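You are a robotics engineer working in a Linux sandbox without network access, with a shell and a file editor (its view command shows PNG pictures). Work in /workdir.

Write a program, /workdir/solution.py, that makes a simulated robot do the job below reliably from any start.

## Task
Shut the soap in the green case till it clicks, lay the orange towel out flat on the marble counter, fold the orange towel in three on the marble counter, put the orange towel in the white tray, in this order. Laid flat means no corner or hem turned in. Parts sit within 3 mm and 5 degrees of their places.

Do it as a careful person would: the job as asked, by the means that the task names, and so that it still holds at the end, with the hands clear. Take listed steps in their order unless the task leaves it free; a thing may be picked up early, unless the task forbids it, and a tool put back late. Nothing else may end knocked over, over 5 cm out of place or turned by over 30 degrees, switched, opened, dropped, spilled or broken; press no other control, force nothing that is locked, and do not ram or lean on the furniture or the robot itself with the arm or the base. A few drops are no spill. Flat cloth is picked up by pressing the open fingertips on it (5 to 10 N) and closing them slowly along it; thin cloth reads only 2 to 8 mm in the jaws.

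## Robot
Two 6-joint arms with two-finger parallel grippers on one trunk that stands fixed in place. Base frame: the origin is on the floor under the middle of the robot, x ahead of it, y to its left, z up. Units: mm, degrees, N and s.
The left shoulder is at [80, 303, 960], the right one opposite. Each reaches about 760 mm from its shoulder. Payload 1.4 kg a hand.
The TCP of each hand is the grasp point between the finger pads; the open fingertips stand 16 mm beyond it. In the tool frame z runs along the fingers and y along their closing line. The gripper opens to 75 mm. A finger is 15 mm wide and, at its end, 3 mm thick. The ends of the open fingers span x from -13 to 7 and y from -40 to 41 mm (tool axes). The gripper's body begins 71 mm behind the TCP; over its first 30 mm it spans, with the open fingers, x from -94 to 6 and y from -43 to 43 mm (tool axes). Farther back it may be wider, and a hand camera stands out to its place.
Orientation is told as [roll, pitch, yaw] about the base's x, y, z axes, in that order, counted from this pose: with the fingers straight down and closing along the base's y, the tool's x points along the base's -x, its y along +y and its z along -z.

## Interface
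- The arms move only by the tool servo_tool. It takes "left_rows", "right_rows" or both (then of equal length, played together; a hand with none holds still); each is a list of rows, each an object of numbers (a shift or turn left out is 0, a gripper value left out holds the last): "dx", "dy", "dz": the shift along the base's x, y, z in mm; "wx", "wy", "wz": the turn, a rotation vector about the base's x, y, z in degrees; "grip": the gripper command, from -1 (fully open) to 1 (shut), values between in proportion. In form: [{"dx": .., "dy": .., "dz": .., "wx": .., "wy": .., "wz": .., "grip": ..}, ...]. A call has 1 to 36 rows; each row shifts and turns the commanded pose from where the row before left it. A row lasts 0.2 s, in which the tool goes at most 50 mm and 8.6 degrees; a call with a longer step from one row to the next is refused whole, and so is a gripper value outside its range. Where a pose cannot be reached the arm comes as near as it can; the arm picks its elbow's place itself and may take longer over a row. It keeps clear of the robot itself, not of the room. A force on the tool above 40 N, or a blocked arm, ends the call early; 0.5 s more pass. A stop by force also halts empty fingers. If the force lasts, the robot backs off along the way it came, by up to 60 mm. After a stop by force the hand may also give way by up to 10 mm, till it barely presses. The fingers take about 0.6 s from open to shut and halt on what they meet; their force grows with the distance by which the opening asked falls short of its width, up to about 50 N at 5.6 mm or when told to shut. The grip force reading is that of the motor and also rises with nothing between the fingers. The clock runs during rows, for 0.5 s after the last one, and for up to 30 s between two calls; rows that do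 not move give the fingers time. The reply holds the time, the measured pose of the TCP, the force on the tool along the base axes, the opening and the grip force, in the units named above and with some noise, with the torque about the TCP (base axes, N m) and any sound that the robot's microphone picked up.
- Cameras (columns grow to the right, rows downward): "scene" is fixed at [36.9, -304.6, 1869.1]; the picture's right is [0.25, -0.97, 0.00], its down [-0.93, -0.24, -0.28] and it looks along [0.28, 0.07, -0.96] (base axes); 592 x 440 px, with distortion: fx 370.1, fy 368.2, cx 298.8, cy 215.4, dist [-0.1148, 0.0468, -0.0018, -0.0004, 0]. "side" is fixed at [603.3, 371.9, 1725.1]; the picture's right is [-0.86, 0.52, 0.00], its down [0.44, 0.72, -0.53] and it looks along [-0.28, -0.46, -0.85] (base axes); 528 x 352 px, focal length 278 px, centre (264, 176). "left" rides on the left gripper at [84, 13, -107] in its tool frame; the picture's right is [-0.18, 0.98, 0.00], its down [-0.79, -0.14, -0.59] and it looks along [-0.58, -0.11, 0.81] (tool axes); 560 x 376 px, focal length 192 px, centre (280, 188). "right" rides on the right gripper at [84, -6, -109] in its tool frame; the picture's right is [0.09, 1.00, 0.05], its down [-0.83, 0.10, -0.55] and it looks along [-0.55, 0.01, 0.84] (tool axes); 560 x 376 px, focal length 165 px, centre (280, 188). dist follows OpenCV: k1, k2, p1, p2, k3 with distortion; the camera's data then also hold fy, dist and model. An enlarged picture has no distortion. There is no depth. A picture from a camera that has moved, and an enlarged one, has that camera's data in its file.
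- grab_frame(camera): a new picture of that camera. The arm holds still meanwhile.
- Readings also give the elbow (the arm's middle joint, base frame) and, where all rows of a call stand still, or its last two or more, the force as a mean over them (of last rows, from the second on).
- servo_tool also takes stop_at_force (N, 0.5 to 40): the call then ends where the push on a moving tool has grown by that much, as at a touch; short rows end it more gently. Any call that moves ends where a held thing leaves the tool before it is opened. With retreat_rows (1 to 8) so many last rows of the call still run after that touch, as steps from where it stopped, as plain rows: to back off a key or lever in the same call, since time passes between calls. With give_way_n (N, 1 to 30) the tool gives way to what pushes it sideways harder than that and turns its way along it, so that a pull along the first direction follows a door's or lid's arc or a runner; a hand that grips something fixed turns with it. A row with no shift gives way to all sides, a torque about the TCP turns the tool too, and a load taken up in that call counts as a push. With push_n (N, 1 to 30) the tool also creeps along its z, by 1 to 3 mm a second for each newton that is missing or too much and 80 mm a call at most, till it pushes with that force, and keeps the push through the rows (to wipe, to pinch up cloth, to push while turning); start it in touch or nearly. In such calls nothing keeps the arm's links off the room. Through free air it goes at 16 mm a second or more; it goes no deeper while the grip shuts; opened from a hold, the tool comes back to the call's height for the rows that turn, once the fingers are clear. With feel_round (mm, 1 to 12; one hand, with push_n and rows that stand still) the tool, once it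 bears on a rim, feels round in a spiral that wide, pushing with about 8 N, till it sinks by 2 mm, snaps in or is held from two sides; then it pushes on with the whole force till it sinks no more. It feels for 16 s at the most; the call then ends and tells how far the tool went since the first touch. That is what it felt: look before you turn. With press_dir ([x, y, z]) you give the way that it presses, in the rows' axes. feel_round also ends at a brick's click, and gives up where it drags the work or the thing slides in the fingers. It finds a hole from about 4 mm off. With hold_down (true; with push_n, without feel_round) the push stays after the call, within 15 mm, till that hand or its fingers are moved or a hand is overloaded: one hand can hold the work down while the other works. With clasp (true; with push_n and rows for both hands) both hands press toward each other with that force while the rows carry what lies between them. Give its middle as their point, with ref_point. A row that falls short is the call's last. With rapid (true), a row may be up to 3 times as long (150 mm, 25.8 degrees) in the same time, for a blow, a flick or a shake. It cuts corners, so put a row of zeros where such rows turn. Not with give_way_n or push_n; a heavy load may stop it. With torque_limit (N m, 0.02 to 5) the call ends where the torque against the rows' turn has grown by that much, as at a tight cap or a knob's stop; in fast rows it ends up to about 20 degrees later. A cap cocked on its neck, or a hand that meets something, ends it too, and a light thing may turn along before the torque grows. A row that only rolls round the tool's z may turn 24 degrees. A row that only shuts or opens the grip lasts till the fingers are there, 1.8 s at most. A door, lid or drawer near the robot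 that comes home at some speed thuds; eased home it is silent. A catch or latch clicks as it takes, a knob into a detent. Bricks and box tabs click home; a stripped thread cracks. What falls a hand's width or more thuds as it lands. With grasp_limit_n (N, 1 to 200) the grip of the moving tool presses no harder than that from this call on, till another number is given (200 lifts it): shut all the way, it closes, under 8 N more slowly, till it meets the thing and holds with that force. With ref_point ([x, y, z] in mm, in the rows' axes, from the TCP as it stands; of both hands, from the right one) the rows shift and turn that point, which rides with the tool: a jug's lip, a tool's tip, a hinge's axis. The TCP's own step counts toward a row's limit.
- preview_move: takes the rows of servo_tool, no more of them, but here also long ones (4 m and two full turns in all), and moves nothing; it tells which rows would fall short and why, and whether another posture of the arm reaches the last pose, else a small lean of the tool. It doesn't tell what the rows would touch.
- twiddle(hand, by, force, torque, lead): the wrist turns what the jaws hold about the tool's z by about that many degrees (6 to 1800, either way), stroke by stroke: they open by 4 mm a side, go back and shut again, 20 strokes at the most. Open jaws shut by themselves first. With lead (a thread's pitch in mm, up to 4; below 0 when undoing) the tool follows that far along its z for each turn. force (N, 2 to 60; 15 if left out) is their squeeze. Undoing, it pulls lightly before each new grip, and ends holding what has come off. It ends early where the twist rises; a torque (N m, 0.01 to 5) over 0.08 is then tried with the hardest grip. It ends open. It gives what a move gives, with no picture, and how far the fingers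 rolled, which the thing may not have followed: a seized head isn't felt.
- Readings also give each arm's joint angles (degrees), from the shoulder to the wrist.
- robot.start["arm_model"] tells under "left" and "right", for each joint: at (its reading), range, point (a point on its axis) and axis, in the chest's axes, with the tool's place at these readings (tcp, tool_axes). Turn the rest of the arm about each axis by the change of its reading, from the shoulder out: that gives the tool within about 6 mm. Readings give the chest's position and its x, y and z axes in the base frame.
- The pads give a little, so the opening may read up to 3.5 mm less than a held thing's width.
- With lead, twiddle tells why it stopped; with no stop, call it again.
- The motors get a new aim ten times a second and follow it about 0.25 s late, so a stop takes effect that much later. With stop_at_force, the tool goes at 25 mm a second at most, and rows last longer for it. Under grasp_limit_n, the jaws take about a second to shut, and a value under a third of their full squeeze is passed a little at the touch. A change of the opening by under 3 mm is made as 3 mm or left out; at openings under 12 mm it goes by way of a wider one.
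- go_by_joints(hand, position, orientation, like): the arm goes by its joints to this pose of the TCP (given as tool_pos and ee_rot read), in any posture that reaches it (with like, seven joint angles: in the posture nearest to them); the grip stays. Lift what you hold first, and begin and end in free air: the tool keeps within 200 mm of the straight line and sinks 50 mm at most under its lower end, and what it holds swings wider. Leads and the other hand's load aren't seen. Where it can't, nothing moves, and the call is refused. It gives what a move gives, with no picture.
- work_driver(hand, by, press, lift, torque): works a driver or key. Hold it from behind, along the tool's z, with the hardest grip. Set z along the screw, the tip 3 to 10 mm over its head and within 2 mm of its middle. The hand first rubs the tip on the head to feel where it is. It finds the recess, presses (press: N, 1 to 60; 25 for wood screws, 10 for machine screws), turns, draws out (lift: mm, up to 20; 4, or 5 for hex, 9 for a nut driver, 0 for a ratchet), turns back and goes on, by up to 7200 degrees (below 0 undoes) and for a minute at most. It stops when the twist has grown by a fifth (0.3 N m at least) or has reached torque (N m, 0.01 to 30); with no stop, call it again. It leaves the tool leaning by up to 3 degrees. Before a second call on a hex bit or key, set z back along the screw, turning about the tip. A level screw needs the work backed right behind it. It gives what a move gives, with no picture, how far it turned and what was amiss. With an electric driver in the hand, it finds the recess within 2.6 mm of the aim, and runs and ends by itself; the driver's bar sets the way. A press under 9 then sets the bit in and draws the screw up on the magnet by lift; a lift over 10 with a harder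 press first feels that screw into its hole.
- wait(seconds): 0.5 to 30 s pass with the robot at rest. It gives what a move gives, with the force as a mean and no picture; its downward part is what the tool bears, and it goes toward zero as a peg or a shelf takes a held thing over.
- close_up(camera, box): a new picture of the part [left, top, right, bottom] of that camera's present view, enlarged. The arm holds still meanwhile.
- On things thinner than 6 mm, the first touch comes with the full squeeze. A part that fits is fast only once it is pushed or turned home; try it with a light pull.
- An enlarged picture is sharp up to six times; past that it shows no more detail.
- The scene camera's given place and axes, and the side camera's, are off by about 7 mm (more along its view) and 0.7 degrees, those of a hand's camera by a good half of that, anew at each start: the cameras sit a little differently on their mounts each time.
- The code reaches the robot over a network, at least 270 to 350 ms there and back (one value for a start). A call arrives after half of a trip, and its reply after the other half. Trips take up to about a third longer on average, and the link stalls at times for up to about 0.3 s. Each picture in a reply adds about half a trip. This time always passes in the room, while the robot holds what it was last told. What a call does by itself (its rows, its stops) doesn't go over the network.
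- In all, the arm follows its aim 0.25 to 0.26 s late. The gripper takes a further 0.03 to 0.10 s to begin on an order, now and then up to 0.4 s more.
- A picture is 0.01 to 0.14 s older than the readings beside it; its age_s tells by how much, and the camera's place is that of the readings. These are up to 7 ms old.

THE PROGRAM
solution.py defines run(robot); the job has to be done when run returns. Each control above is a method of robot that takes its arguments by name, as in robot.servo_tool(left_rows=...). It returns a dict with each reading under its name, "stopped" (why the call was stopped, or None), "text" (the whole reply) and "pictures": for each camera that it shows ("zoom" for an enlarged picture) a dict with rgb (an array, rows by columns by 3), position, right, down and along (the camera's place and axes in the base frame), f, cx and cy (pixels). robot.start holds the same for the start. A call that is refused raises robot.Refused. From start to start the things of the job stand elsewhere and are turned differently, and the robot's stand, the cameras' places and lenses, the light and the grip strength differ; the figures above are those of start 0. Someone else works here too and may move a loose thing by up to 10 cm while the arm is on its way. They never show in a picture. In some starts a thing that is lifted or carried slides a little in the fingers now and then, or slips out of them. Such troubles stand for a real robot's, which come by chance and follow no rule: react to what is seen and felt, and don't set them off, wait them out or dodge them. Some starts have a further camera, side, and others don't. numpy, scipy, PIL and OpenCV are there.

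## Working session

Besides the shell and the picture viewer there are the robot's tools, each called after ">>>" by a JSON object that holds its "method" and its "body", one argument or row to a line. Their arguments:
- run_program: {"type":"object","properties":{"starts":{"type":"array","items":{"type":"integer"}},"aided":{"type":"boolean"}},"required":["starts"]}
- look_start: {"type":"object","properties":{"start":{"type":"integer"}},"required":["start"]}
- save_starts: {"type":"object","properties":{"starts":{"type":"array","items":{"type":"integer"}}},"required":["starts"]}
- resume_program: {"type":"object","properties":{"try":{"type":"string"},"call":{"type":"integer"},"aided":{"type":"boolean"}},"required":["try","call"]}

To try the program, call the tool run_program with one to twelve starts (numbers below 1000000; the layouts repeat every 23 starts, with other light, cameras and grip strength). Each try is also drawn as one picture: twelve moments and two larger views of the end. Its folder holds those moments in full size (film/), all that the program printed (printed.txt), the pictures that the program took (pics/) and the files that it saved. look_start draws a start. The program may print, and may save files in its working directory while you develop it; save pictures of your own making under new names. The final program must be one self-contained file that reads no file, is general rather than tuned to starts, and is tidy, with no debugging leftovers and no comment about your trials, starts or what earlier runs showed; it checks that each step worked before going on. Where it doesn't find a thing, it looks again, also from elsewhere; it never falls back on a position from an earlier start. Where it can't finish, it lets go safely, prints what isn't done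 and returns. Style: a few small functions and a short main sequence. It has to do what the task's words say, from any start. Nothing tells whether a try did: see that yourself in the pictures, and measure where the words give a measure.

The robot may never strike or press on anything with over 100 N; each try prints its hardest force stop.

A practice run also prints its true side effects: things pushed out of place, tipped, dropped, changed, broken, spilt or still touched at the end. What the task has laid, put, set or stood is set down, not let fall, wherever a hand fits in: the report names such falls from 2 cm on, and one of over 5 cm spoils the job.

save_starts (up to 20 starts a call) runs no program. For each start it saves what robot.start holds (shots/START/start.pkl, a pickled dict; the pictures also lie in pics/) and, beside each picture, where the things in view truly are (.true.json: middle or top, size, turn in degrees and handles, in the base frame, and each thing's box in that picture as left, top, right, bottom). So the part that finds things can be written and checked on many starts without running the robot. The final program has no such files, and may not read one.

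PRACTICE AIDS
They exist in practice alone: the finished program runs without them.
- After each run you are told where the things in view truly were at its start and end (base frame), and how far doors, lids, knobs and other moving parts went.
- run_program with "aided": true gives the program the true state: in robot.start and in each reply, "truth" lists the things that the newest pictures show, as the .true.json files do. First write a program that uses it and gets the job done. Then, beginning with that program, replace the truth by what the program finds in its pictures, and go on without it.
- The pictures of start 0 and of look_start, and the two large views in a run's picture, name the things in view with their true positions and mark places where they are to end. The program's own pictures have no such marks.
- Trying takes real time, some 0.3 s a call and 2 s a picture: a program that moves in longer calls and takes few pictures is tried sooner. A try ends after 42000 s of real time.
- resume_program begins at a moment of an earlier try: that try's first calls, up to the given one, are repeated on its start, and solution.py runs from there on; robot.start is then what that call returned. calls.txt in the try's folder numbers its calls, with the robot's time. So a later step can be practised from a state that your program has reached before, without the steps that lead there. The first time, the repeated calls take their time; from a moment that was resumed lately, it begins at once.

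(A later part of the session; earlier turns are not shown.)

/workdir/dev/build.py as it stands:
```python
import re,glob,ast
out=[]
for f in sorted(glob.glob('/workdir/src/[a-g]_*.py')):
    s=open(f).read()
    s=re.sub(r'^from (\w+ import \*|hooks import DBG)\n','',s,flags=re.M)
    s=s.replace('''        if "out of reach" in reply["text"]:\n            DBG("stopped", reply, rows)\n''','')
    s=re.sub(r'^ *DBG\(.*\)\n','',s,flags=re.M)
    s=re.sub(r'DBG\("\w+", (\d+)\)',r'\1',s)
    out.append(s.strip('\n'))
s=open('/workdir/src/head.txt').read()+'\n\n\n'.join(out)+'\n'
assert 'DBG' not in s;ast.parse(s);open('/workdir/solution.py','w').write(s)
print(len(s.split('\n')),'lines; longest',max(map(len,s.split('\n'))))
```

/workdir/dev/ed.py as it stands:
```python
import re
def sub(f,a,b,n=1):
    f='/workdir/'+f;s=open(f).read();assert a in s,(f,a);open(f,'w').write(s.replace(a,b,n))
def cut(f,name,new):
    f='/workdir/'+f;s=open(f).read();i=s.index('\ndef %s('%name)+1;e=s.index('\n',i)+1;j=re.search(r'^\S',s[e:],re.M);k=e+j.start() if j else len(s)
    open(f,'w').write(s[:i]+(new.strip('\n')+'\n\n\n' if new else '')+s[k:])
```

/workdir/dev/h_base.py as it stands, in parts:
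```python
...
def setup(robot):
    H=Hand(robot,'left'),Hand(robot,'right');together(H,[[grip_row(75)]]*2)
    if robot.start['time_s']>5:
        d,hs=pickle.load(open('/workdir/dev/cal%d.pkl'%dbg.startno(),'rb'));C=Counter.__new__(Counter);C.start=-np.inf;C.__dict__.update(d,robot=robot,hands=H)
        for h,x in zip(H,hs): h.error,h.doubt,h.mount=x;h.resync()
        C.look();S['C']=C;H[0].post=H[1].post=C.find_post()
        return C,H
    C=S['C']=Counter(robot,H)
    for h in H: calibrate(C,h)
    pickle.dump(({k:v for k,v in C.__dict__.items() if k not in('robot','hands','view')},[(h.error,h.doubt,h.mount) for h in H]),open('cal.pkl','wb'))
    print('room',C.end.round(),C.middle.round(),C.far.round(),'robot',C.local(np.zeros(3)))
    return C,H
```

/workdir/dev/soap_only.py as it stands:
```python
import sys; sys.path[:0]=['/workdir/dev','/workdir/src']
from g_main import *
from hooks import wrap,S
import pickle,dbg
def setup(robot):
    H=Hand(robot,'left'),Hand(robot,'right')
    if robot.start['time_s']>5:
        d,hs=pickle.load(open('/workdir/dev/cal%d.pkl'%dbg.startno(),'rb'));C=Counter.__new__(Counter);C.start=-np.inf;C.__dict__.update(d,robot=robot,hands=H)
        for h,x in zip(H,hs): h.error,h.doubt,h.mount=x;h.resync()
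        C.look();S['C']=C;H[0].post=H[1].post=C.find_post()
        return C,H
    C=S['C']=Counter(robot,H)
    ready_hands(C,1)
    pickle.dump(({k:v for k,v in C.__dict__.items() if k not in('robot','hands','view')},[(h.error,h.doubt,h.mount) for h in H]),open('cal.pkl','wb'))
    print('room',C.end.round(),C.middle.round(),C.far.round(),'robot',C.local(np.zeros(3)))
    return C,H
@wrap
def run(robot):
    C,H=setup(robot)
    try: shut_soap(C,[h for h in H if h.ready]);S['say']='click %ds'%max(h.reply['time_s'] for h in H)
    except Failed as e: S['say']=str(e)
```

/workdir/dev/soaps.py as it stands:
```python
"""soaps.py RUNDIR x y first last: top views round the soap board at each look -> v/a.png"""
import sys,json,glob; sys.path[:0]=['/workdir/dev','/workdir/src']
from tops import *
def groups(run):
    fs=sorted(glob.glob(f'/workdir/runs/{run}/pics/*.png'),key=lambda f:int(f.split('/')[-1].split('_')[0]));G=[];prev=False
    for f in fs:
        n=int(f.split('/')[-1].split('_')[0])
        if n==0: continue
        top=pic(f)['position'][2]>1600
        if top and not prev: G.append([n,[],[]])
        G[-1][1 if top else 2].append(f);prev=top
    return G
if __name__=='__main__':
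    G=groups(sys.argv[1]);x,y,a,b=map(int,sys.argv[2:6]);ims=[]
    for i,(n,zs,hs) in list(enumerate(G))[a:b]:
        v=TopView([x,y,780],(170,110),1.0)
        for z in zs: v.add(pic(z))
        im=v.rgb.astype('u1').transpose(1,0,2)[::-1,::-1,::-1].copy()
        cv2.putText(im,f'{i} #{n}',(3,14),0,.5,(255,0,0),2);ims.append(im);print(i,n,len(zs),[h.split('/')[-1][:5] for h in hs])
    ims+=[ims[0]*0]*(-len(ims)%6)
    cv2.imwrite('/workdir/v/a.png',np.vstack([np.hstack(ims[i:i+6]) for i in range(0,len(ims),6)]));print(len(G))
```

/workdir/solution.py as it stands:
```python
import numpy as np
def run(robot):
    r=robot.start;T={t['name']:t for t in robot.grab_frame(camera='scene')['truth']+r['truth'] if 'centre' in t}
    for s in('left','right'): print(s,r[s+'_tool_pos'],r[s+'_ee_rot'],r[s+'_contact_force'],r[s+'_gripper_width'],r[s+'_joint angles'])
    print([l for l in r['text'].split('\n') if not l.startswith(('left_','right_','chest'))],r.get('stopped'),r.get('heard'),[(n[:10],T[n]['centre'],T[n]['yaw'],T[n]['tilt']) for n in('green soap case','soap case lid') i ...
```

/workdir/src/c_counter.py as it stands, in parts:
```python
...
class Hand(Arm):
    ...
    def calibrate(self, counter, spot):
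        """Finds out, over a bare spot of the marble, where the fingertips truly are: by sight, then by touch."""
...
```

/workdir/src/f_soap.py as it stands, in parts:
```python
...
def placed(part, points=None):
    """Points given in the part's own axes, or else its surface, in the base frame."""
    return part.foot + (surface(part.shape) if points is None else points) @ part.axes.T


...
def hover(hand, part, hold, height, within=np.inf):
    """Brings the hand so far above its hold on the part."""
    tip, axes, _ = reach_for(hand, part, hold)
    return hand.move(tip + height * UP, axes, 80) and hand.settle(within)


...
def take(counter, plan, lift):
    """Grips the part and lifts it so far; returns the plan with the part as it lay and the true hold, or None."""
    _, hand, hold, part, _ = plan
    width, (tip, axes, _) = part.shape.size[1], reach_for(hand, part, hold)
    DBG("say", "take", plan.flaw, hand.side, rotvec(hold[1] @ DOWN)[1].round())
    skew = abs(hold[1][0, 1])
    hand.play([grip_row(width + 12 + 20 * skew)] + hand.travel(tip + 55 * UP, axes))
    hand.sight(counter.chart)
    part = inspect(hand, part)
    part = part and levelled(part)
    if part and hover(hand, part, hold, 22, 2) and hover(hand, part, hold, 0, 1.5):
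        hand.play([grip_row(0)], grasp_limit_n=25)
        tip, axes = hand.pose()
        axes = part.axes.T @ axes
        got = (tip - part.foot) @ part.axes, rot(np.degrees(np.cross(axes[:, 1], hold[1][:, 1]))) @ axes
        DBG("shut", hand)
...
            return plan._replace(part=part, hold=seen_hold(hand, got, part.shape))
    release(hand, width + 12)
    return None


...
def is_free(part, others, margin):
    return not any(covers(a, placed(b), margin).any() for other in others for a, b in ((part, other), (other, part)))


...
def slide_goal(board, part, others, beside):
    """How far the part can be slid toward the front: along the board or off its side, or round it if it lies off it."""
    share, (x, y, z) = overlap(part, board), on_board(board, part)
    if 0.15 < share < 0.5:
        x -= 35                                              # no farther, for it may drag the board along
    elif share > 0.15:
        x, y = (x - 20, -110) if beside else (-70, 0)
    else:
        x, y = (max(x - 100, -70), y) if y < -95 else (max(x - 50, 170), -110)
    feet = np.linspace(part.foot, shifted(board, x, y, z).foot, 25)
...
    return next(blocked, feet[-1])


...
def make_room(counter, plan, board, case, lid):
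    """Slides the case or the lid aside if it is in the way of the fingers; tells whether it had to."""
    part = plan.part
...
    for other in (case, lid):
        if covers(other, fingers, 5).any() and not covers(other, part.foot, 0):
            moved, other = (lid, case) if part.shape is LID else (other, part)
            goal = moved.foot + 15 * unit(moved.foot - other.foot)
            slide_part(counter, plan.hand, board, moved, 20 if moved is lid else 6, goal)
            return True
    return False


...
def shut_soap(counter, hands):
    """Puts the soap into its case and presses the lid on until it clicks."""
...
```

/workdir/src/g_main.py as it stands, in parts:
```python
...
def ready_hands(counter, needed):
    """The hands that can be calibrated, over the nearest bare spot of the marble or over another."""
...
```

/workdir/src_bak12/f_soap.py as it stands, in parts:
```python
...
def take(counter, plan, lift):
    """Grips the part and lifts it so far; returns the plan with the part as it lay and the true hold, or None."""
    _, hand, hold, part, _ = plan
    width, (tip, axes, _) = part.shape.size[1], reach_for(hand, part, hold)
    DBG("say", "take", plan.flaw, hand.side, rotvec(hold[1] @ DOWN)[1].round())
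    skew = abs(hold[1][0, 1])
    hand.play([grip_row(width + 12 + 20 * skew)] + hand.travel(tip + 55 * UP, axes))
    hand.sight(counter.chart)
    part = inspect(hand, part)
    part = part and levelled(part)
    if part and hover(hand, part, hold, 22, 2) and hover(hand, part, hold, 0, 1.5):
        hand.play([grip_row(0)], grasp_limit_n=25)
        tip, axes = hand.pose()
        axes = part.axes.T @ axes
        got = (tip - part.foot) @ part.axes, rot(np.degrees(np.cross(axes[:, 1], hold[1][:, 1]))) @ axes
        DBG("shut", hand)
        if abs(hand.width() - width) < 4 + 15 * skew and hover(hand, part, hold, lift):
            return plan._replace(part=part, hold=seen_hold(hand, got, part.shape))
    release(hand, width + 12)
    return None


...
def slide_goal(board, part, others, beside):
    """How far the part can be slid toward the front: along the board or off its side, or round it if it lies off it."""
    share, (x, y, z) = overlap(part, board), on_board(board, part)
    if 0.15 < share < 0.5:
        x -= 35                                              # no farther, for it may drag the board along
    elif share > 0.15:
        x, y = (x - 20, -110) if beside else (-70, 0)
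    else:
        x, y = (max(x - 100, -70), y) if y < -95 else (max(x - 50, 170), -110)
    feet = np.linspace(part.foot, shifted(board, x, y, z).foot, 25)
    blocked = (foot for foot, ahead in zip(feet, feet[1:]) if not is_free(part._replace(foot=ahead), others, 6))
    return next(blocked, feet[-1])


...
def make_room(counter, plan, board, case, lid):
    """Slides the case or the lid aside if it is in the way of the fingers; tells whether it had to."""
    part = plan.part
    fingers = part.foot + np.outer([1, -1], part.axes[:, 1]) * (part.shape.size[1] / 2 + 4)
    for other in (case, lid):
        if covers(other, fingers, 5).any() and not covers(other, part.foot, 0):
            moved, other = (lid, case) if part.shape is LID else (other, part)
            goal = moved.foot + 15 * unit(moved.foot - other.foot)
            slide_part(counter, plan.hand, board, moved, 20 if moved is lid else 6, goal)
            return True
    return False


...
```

```bash
cd /workdir/dev; python - <<'E'
from ed import *
import os; os.chdir('/workdir')
sub('src/f_soap.py',"and hover(hand, part, hold, lift):\n            return plan._replace","and hover(hand, part, hold, lift, 5):\n            return plan._replace")
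sub('src/f_soap.py',"is_free(part._replace(foot=ahead), others, 6))","is_free(part._replace(foot=ahead), others, 11))")
sub('src/f_soap.py',"    fingers = part.foot + np.outer([1, -1], part.axes[:, 1]) * (part.shape.size[1] / 2 + 4)\n",
"    fingers = placed(part, np.array(list(product((-1, 1), (-1, 1), [0]))) * [4, part.shape.size[1] / 2 + 4, 0])\n")
sub('dev/soap_only.py',"    for h in H: calibrate(C,h)\n","    ready_hands(C,1)\n")
sub('dev/soap_only.py',"shut_soap(C,H)","shut_soap(C,[h for h in H if h.ready])")
E
diff -r ../src ../src_bak12 -x __pycache__; cat hooks.py; python soaps.py 122_start182 560 150 0 6; cp ../v/a.png ../v/b.png; python flats.py 122_start182 122_start183 122_start184 122_start185 122_start186; cp soap_only.py ../solution.py
```

```text
diff -r -x __pycache__ ../src/f_soap.py ../src_bak12/f_soap.py
219c219
<         if abs(hand.width() - width) < 4 + 15 * skew and hover(hand, part, hold, lift, 5):
---
>         if abs(hand.width() - width) < 4 + 15 * skew and hover(hand, part, hold, lift):
364c364
<     blocked = (foot for foot, ahead in zip(feet, feet[1:]) if not is_free(part._replace(foot=ahead), others, 11))
---
>     blocked = (foot for foot, ahead in zip(feet, feet[1:]) if not is_free(part._replace(foot=ahead), others, 6))
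405c405
<     fingers = placed(part, np.array(list(product((-1, 1), (-1, 1), [0]))) * [4, part.shape.size[1] / 2 + 4, 0])
---
>     fingers = part.foot + np.outer([1, -1], part.axes[:, 1]) * (part.shape.size[1] / 2 + 4)
import numpy as np,pickle,sys,traceback
import dbg
S={'n':0}
def DBG(what,*a):
    if what=='variant': return dbg.startno()%2
    if what=='press':
        h,tip=a;p,R=h.pose();print('  pinch',h.side,'at',S['C'].local(tip)[:2].round(),'yaw',round((h.yaw()+180)%360-180),'lean',round(np.degrees(np.arccos(-h.goal[1][2,2]*.99999))),'err',p-tip,h.reply[h.side+'_contact_force'][2],end=' ')
        if S.get('oc') is not None: d=np.linalg.norm((S['oc']-tip)[:,:2],axis=1);print('c%d %.0f'%(d.argmin(),d.min()),end=' ')
    if what=='where':
        t=dbg.things(S['robot'].grab_frame(camera='scene')).get('orange towel');C=S['C']
        print('   tip',C.local(a[0].pose()[0]).astype(int),*(C.local(np.array(t['own_corners'])).astype(int) if t else []))
    if what=='say': print(*a)
    if what=='stopped' and len(a)>1: open('short.txt','a').write(a[0]['text']+repr(a[1])+'\n')
    if what=='stopped': print('stopped:',(a[0]['stopped'] or '')[:75],[l for l in a[0]['text'].split('\n') if 'out of reach' in l])
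    if what=='shut': print('w',a[0].width())
    if what=='snap': print();dbg.snap(S['robot'],*a)
    if what=='look':
        C,cs=a[:2];S['C']=C;v=C.view;t=dbg.things(S['robot'].grab_frame(camera='scene')).get('orange towel');S['n']+=1
        dbg.draw(v,'look %s'%(t and t['lies_open']),cs,*a[2:]);S['oc']=t and np.array(t['own_corners'])
        print('LOOK d%d'%dbg._n[0],v.towel.sum(),*([t['lies_open'],t['top_z'],C.local(S['oc']).astype(int).tolist()] if t else []))
        S.setdefault('open',[]).append(t and t['lies_open']);S['t']=t
        pickle.dump((v.rgb.astype('u1'),v.origin,C.origin,C.yaw,t),open('look%02d.pkl'%S['n'],'wb'))
def wrap(fn):
    def run(robot):
        S['robot']=robot;out=sys.stdout;sys.stdout=open('log.txt','w',buffering=1);msg=''
        if robot.start['time_s']>1:
            st=dict(robot.wait(seconds=.5));st['pictures']={c:robot.grab_frame(camera=c)['pictures'][c] for c in ('scene','left','right','side')};robot.start=st
        try: fn(robot)
        except Exception as e: traceback.print_exc(file=sys.stdout);msg=repr(e)
        sys.stdout=out;print(S.get('open'),S.get('say',''),msg)
    return run
_DBG=DBG
def DBG(what,*a):
    if what=='fit':
        import cv2
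        cam,guess,cover,ch,px,edges,seen,scale,share=a;im=cam['rgb'].copy();n={22:'soap',18:'case',20:'lid'}[guess.shape.size[2]]
        for p,s,e in zip(px,seen,edges): cv2.circle(im,tuple((p*16).astype(int)),8,(255,255,0) if s and np.linalg.norm(p-e)<1.2*scale else (255,0,0),-1,cv2.LINE_AA,4)
        S['fit']=im;S['edges']=edges[seen&(np.linalg.norm(px-edges,axis=1)<2*scale)];S['scale']=scale;S['ch']=ch;S['share']=share
        if 'robot' in S:
            print(' ',n,'%.0f %.0f %d%% t%d %d'%(*ch[:3],np.hypot(*ch[3:5]),100*share),end=';');dbg._n[0]+=1;cv2.imwrite('d%02d.png'%dbg._n[0],im[...,::-1])
            pickle.dump((cam,guess.shape.size,guess.foot,guess.axes,cover and (cover.shape.size,cover.foot,cover.axes)),open('ref%02d.pkl'%dbg._n[0],'wb'))
        return
    if what=='parts':
        C,v,parts,board=a;S['C']=C;T=dbg.things(S['robot'].grab_frame(camera='scene'));S['n']+=1
        import cv2;from f_soap import surface
        pickle.dump((v.rgb.astype('u1'),v.origin,C.origin,C.yaw,T),open('parts%02d.pkl'%S['n'],'wb'))
        import copy;v=copy.copy(v);v.rgb=v.rgb.copy()
        for p in filter(None,[board,*parts.values()]): cv2.polylines(v.rgb,[cv2.convexHull(v.pixel(p.foot+surface(p.shape)@p.axes.T).round().astype('i4'))],True,{22:(255,0,0),18:(0,0,255),20:(255,0,255),6:(0,0,0)}[p.shape.size[2]],1)
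        dbg.draw(v,'parts');return
    if what=='inspect':
        import cv2;from a_arm import rotvec
        h,p,q,sh=a;print('  i',{22:'soap',18:'case',20:'lid'}.get(p.shape.size[2]),(q.foot-p.foot)[:2].round(),round(sh,2),end=' ');dbg._n[0]+=1;cv2.imwrite('d%02d.png'%dbg._n[0],S['fit'][...,::-1])
        pickle.dump((S['cam'],h.pose(),p.shape.size,p.foot,p.axes),open('fit%02d.pkl'%dbg._n[0],'wb'));return
    if what=='joints':
        from a_arm import arm_joints,rotvec
        h=a[0];q=arm_joints(*h.reading());p,R=h.forward(q);W=np.r_[h.reply[h.side+'_contact_force'],h.reply[h.side+'_torque']]
        tau=np.array([np.r_[(h.forward(q+d)[0]-p)*.0573,rotvec(h.forward(q+d)[1]@R.T)]@W for d in np.eye(6)]);print('  dq',q-arm_joints(*h.sent),'tau',tau);return
    if what=='path': return S.get('path',a[0])
    if what=='rounds': return S.get('rounds',3)
    if what=='look':
        from d_towel import cloth_corners,rectangle,ripple
        C=S['C']=a[0];v=C.view
        if S.get('v') is v: return
        S['v']=v;r=S['robot'].grab_frame(camera='scene');t=dbg.things(r).get('orange towel');S['n']+=1
        dbg.draw(v,'%s'%(t and t['lies_open']),cloth_corners(v));S['oc']=t and np.array(t['own_corners']);s=rectangle(C)
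        print('\nLOOK d%d'%dbg._n[0],'%ds %.2f %dx%d g%d r%.2f'%(max(h.reply['time_s'] for h in C.hands),len(v.cloth)/93600,*s[2:],ripple(v)),*([t['lies_open'],C.local(S['oc']).astype(int).tolist()] if t else []))
        S.setdefault('open',[]).append(round(len(v.cloth)/93600,2))
        pickle.dump((v.rgb.astype('u1'),v.origin,C.origin,C.yaw,t),open('look%02d.pkl'%S['n'],'wb'));return
    if what=='true' and a[1]=='slid' and S.get('v'): return print('slid',a[0].pose()[0]-a[0].goal[0])
    if what=='tries': return S.get('tries',45)
    if what=='sight': print(*a,file=open('sight.txt','a'));return len(a)==1 and print('ns',end=' ')
    if what=='near':
        import cv2;from f_soap import placed,raised,CASE
        h,p=a;tip,ax=h.pose();c=raised(p,-13);cam=h.picture((placed(c)-tip)@ax,30);dbg._n[0]+=1;cv2.imwrite('d%02d.png'%dbg._n[0],cam['rgb'][...,::-1])
        pickle.dump((cam,h.pose(),c.shape.size,c.foot,c.axes),open('near%02d.pkl'%dbg._n[0],'wb'));return
    if what=='offset': return a[0]._replace(foot=a[0].foot+a[0].axes@S.get('offset',[0,0,0])) if a[1].size[2]==20 else a[0]
    if what=='true':
        from a_arm import rot,UP,wrapped
        h=a[0];r=S['robot'].grab_frame(camera=h.side);T=dbg.things(r);c=T.get('green soap case') or S.get('case');S['case']=c
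        print('  ',a[1],dbg.extra(h.reply) or '',end=' ');sg=1 if not c or rot(UP*(c['yaw']+90))[:,0]@h.goal[1][:,0]<0 else np.array([-1,-1,1])
        for n in('soap case lid','small soap cake'):
            t=T.get(n)
            if t and c and np.linalg.norm(np.subtract(t['centre'],c['centre'])[:2])<40: print(n[-4:],np.subtract(t['centre'],c['centre'])@rot(UP*(c['yaw']+90))*sg,wrapped(t['yaw']-c['yaw'],180),t['tilt'],end=' ')
        print(*(['case',c and (c['centre'],c['yaw'],c['tilt'])] if a[1] in('slid','pushed','squeezed','down',6,12,18,24) else []),*([T['soap case lid']['centre'],T['soap case lid']['yaw']] if a[1]=='slid' and 'soap case lid' in T else []));return
    return _DBG(what,*a)
0 2 12 ['016_z', '017_l', '025_z', '026_r']
1 32 2 ['036_l', '037_z', '050_z', '053_z', '054_z', '056_z', '057_z', '059_z', '060_z', '070_z', '071_z', '081_z', '082_z']
2 88 3 ['093_l', '094_z', '101_z', '105_z', '107_z', '115_z']
3 139 11 ['152_r']
4 166 5 ['172_l', '178_r']
5 203 5 ['209_l', '215_r']
15
182 9 1.048 r0.04 g8 b3 399 W235 n-8
183 12 1.040 r0.04 g4 b2 394 W242 n-21
184 11 1.062 r0.07 g5 b4 397 W238 n-5
185 30 1.033 r0.11 g4 b3 393 W233 n-21
186 7 1.063 r0.04 g8 b4 397 W243 n-9
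```

View /workdir/v/a.png

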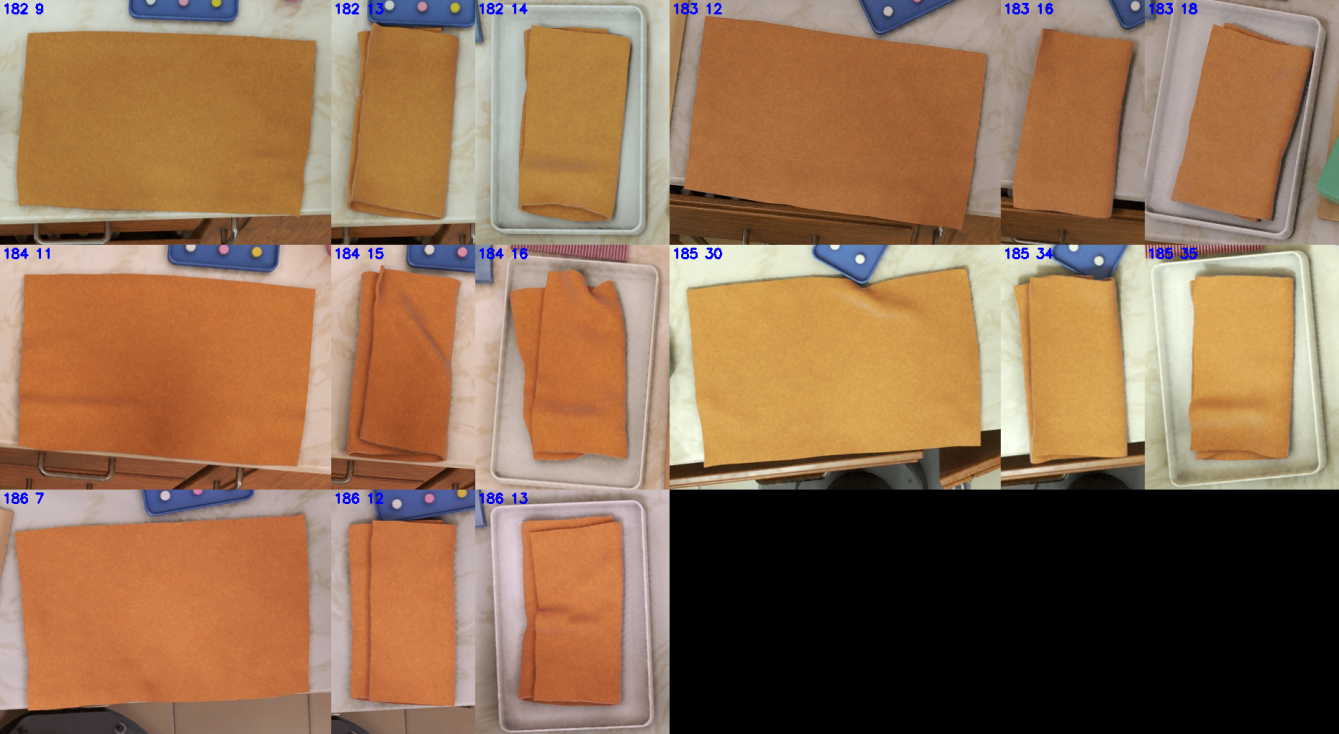

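>>> {"method": "run_program", "body": {
  "starts": [181,182],
  "aided": true
}}

```text
start 181: the program ran to its end; ended at 379 s after 217 calls; force stops 0; side effects: none; picture: runs/125_start181/film.png
truly, at the start (base frame, mm): green soap case middle [573.0, 206.0, 787.0], turned 21.0 degrees; small soap cake middle [514.0, 170.0, 789.0], turned -153.0 degrees; soap case lid middle [694.0, 189.0, 788.0], turned 153.0 degrees; orange towel middle [547.0, -344.0, 789.0], its own corners [[530.0, -246.0, 775.0], [625.0, -361.0, 775.0], [700.0, -395.0, 775.0], [401.0, -388.0, 777.0]], 38% lying open; marble counter top [605.0, 249.0, 772.0], turned -94.0 degrees; white tray top [643.0, 426.0, 776.0], turned -4.0 degrees
truly, at the end (base frame, mm): green soap case middle [519.0, 207.0, 787.0], turned 82.0 degrees; small soap cake middle [519.0, 206.0, 793.0], turned -97.0 degrees; soap case lid middle [519.0, 207.0, 800.0], turned 82.0 degrees; orange towel middle [547.0, -344.0, 789.0], its own corners [[530.0, -246.0, 775.0], [625.0, -361.0, 775.0], [700.0, -395.0, 775.0], [401.0, -388.0, 777.0]], 38% lying open; marble counter top [605.0, 249.0, 772.0], turned -94.0 degrees; white tray top [643.0, 426.0, 776.0], turned -4.0 degrees; soap board middle [592.0, 207.0, 775.0], turned 6.0 degrees; white tray middle [643.0, 426.0, 784.0], turned -4.0 degrees; crusher lever middle [805.0, 157.0, 916.0], turned to 80.0 degrees (shut 0.0, open 80.0); tablet crusher middle [800.0, 83.0, 805.0], turned -4.0 degrees; top hearing drawer middle [620.0, 32.0, 590.0], slid to 0.0 (shut 0.0, open 380.0); right hearing aid middle [859.0, 236.0, 781.0], turned -100.0 degrees; hearing aid dish middle [864.0, 259.0, 779.0], turned -100.0 degrees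; left hearing aid middle [868.0, 281.0, 781.0], turned -100.0 degrees; tablet counting tray middle [720.0, -119.0, 777.0], turned -93.0 degrees; top tablet drawer middle [653.0, 461.0, 590.0], slid to 0.0 (shut 0.0, open 380.0)
truly, parts that move: top hearing drawer slides from 0 (shut) to 380 (open) mm: 0 at the start, 0 to 0 on the way, 0 at the end; crusher lever turns from 0 (shut) to 80 (open) degrees: 80 at the start, 80 to 80 on the way, 80 at the end; sunday lid turns from 0 (shut) to 115 (open) degrees: -0 at the start, -0 to -0 on the way, -0 at the end; monday lid turns from 0 (shut) to 115 (open) degrees: -0 at the start, -0 to -0 on the way, -0 at the end; tuesday lid turns from 0 (shut) to 115 (open) degrees: -0 at the start, -0 to -0 on the way, -0 at the end; wednesday lid turns from 0 (shut) to 115 (open) degrees: -0 at the start, -0 to -0 on the way, -0 at the end; thursday lid turns from 0 (shut) to 115 (open) degrees: -0 at the start, -0 to -0 on the way, -0 at the end; friday lid turns from 0 (shut) to 115 (open) degrees: -0 at the start, -0 to -0 on the way, -0 at the end
None click 378s

start 182: the program ran to its end; ended at 380 s after 209 calls; force stops 0; side effects: none; picture: runs/125_start182/film.png
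truly, at the start (base frame, mm): green soap case middle [461.0, 213.0, 787.0], turned -177.0 degrees; small soap cake middle [380.0, 235.0, 789.0], turned 158.0 degrees; soap case lid middle [560.0, 235.0, 788.0], turned -99.0 degrees; orange towel middle [475.0, -295.0, 792.0], its own corners [[432.0, -208.0, 775.0], [554.0, -292.0, 775.0], [614.0, -283.0, 804.0], [376.0, -368.0, 776.0]], 33% lying open; marble counter top [472.0, 261.0, 772.0], turned -89.0 degrees; white tray top [493.0, 442.0, 776.0], turned -1.0 degrees; white tray middle [493.0, 442.0, 785.0], turned -1.0 degrees; soap board middle [472.0, 231.0, 775.0], turned -14.0 degrees; tablet counting tray middle [632.0, -116.0, 777.0], turned -93.0 degrees; friday lid middle [366.0, 491.0, 569.0], turned to -0.0 degrees (shut 0.0, open 115.0); thursday lid middle [365.0, 519.0, 569.0], turned to -0.0 degrees (shut 0.0, open 115.0); saturday lid middle [368.0, 463.0, 569.0], turned to -0.0 degrees (shut 0.0, open 115.0); wednesday lid middle [363.0, 547.0, 569.0], turned to -0.0 degrees (shut 0.0, open 115.0)
truly, at the end (base frame, mm): green soap case middle [458.0, 188.0, 787.0], turned -177.0 degrees; small soap cake middle [460.0, 190.0, 794.0], turned 3.0 degrees; soap case lid middle [458.0, 188.0, 800.0], turned -177.0 degrees; orange towel middle [475.0, -295.0, 792.0], its own corners [[432.0, -208.0, 775.0], [554.0, -292.0, 775.0], [614.0, -283.0, 804.0], [376.0, -368.0, 776.0]], 33% lying open; marble counter top [472.0, 261.0, 772.0], turned -89.0 degrees; white tray top [493.0, 442.0, 776.0], turned -1.0 degrees; soap board middle [472.0, 231.0, 775.0], turned -14.0 degrees; white tray middle [493.0, 442.0, 785.0], turned -1.0 degrees; tablet crusher middle [710.0, 115.0, 805.0], turned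 -20.0 degrees; crusher lever middle [734.0, 184.0, 916.0], turned to 80.0 degrees (shut 0.0, open 80.0); right hearing aid middle [748.0, 284.0, 781.0], turned -89.0 degrees; hearing aid dish middle [748.0, 308.0, 779.0], turned -89.0 degrees; top hearing drawer middle [509.0, 47.0, 590.0], slid to 0.0 (shut 0.0, open 380.0); left hearing aid middle [747.0, 330.0, 781.0], turned -89.0 degrees; sunday lid middle [744.0, -19.0, 796.0], turned to -0.0 degrees (shut 0.0, open 115.0); tablet counting tray middle [632.0, -116.0, 777.0], turned -93.0 degrees
truly, parts that move: friday lid turns from 0 (shut) to 115 (open) degrees: -0 at the start, -0 to -0 on the way, -0 at the end; thursday lid turns from 0 (shut) to 115 (open) degrees: -0 at the start, -0 to -0 on the way, -0 at the end; saturday lid turns from 0 (shut) to 115 (open) degrees: -0 at the start, -0 to -0 on the way, -0 at the end; wednesday lid turns from 0 (shut) to 115 (open) degrees: -0 at the start, -0 to -0 on the way, -0 at the end; top hearing drawer slides from 0 (shut) to 380 (open) mm: 0 at the start, 0 to 0 on the way, 0 at the end; sunday lid turns from 0 (shut) to 115 (open) degrees: -0 at the start, -0 to -0 on the way, -0 at the end; crusher lever turns from 0 (shut) to 80 (open) degrees: 80 at the start, 80 to 80 on the way, 80 at the end; monday lid turns from 0 (shut) to 115 (open) degrees: -0 at the start, -0 to -0 on the way, -0 at the end
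None click 379s
```

```bash
cd /workdir; python dev/build.py; cp solution.py build_126.py; cp -r src src_bak13; diff build_122.py build_126.py; grep -c DBG solution.py; python -m pyflakes solution.py 2>/dev/null; awk 'length>120' solution.py | wc -l; cat runs/125_start182/log.txt | cut -c1-330
```

```text
1797 lines; longest 120
1494c1494
<         if abs(hand.width() - width) < 4 + 15 * skew and hover(hand, part, hold, lift):
---
>         if abs(hand.width() - width) < 4 + 15 * skew and hover(hand, part, hold, lift, 5):
1633c1633
<     blocked = (foot for foot, ahead in zip(feet, feet[1:]) if not is_free(part._replace(foot=ahead), others, 6))
---
>     blocked = (foot for foot, ahead in zip(feet, feet[1:]) if not is_free(part._replace(foot=ahead), others, 11))
1674c1674
<     fingers = part.foot + np.outer([1, -1], part.axes[:, 1]) * (part.shape.size[1] / 2 + 4)
---
>     fingers = placed(part, np.array(list(product((-1, 1), (-1, 1), [0]))) * [4, part.shape.size[1] / 2 + 4, 0])
0
0
mount [ 4.1  2.3 -0.1] touch 4.7 -0.09
mount [-10.4  -1.9   6.5] touch 4.7 -0.09
room 175.0 -55.0 258.0 robot [-338.2   17.7 -765. ]
  | part 0.046
  | part 0.026
  | part 0.055
  | part 0.055
take 0.0 left -5.0
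  soap 1 -1 0% t0 100;w 35.3
  soap -1 0 0% t1 93;  soap -0 -0 0% t1 91;  case 10 -3 1% t0 96;  soap 1 0 0% t0 92;  case -0 1 0% t0 99;   down  cake [ 1.8 -4.1 42. ] 1.0 0 case ([461.0, 213.0, 787.0], -177.0, 0)
  soap -0 -0 0% t0 93;  case -0 -1 0% t0 96;   down  cake [ 1.  -0.1 27. ] 1.0 0 case ([461.0, 213.0, 787.0], -177.0, 0)
  soap -0 0 0% t0 92;  case -1 0 0% t0 86;   down  cake [ 1.9 -1.1 14. ] 1.0 1 case ([461.0, 213.0, 787.0], -177.0, 0)
   free  cake [-1.   0.1  7. ] 1.0 0 
  | part 0.038
  | part 0.027
  | part 0.055
  | part 0.053
  case -0 0 0% t0 100;  soap -1 0 1% t3 99;seen [-0.3 -0.1  2. ]
take 2.0 left -15.0
  lid -2 -2 0% t0 100;w 55.4
  lid 1 -1 0% t0 100;  case 6 -4 1% t0 100;  case -0 -0 0% t0 100;   down   lid [ 1.  -0.1 50. ] 1.0 1 cake [-1.   0.1  7. ] 1.0 0 case ([461.0, 213.0, 787.0], -177.0, 0)
  case -0 1 0% t0 98;   down   lid [ 1.  -0.1 30. ] 1.0 1 cake [-1.   0.1  7. ] 1.0 0 case ([461.0, 213.0, 787.0], -177.0, 0)
   down   lid [-4.  -0.8 20. ] 1.0 1 cake [0. 0. 7.] 1.0 0 case ([461.0, 213.0, 787.0], -177.0, 0)
   squeezed   lid [-6.  -0.7 20. ] 1.0 4 cake [0. 0. 7.] 1.0 0 case ([461.0, 213.0, 787.0], -177.0, 0)
   free   lid [-6.1 -1.7 19. ] 1.0 8 cake [0. 0. 7.] 1.0 0 
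   pushed   lid [-1.1 -3.  19. ] -1.0 8 cake [-1.  0.  7.] 1.0 0 case ([461.0, 201.0, 787.0], -178.0, 0)
   30   lid [-1.1 -3.  19. ] 0.0 2 cake [-1.  0.  7.] 1.0 0 
  | part 0.022
  | part 0.035
  | part 0.054
  | part 0.002
take 2.0 left -15.0
  lid 11 -7 7% t4 87;w 56.1
  lid -3 -1 -1% t7 95;   free  cake [-1.  0.  7.] 1.0 0 
  | part 0.038
  | part 0.028
  | part 0.052
  | part 0.051
take 0.0 left -5.0
  soap 2 -2 1% t1 100;w 35.3
  soap 0 -1 1% t0 91;  soap -1 -0 0% t0 91;  case 2 -0 0% t0 98;   down  cake [ 1.1  3.  41. ] 1.0 0 case ([461.0, 201.0, 787.0], -178.0, 0)
  soap -0 -0 0% t0 93;  case -1 -0 0% t0 96;   down  cake [ 2.  -1.1 24. ] 1.0 0 case ([461.0, 201.0, 787.0], -178.0, 0)
  soap 0 0 0% t0 93;  case 0 0 0% t0 82;   down  cake [ 1.  1. 11.] 1.0 1 case ([461.0, 201.0, 787.0], -178.0, 0)
   free  cake [1. 1. 7.] 1.0 0 
  | part 0.038
  | part 0.028
  | part 0.052
  | part 0.052
  case -1 0 0% t0 100;  soap 0 1 1% t1 100;seen [0.7 0.6 0.4]
take 2.0 left -15.0
  lid -2 -2 0% t0 99;w 55.4
  lid -0 1 0% t0 99;  case 3 -3 0% t0 100;   down   lid [-2.9  3.1 53. ] 1.0 1 cake [1. 1. 7.] 1.0 0 case ([461.0, 201.0, 787.0], -178.0, 0)
  case -0 -0 0% t0 98;   down   lid [ 1. -0. 31.] 0.0 1 cake [1. 1. 7.] 1.0 0 case ([461.0, 201.0, 787.0], -178.0, 0)
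   down   lid [-6.  -0.8 20. ] 0.0 1 cake [1. 1. 7.] 1.0 0 case ([461.0, 201.0, 787.0], -178.0, 0)
   squeezed   lid [-8.  -0.6 19. ] 0.0 7 cake [0.1 2.  7. ] 0.0 0 case ([458.0, 200.0, 787.0], -177.0, 0)
   free   lid [-8.   0.4 16. ] 0.0 5 cake [0.1 2.  7. ] 0.0 0 
   pushed   lid [ 0.  0. 14.] 0.0 0 cake [-1.9  1.1  7. ] 0.0 0 case ([458.0, 188.0, 787.0], -177.0, 0)
   24 {'heard': 'snap'}  lid [ 0.  0. 13.] 0.0 0 cake [-1.9  1.1  7. ] 0.0 0 case ([458.0, 188.0, 787.0], -177.0, 0)
```

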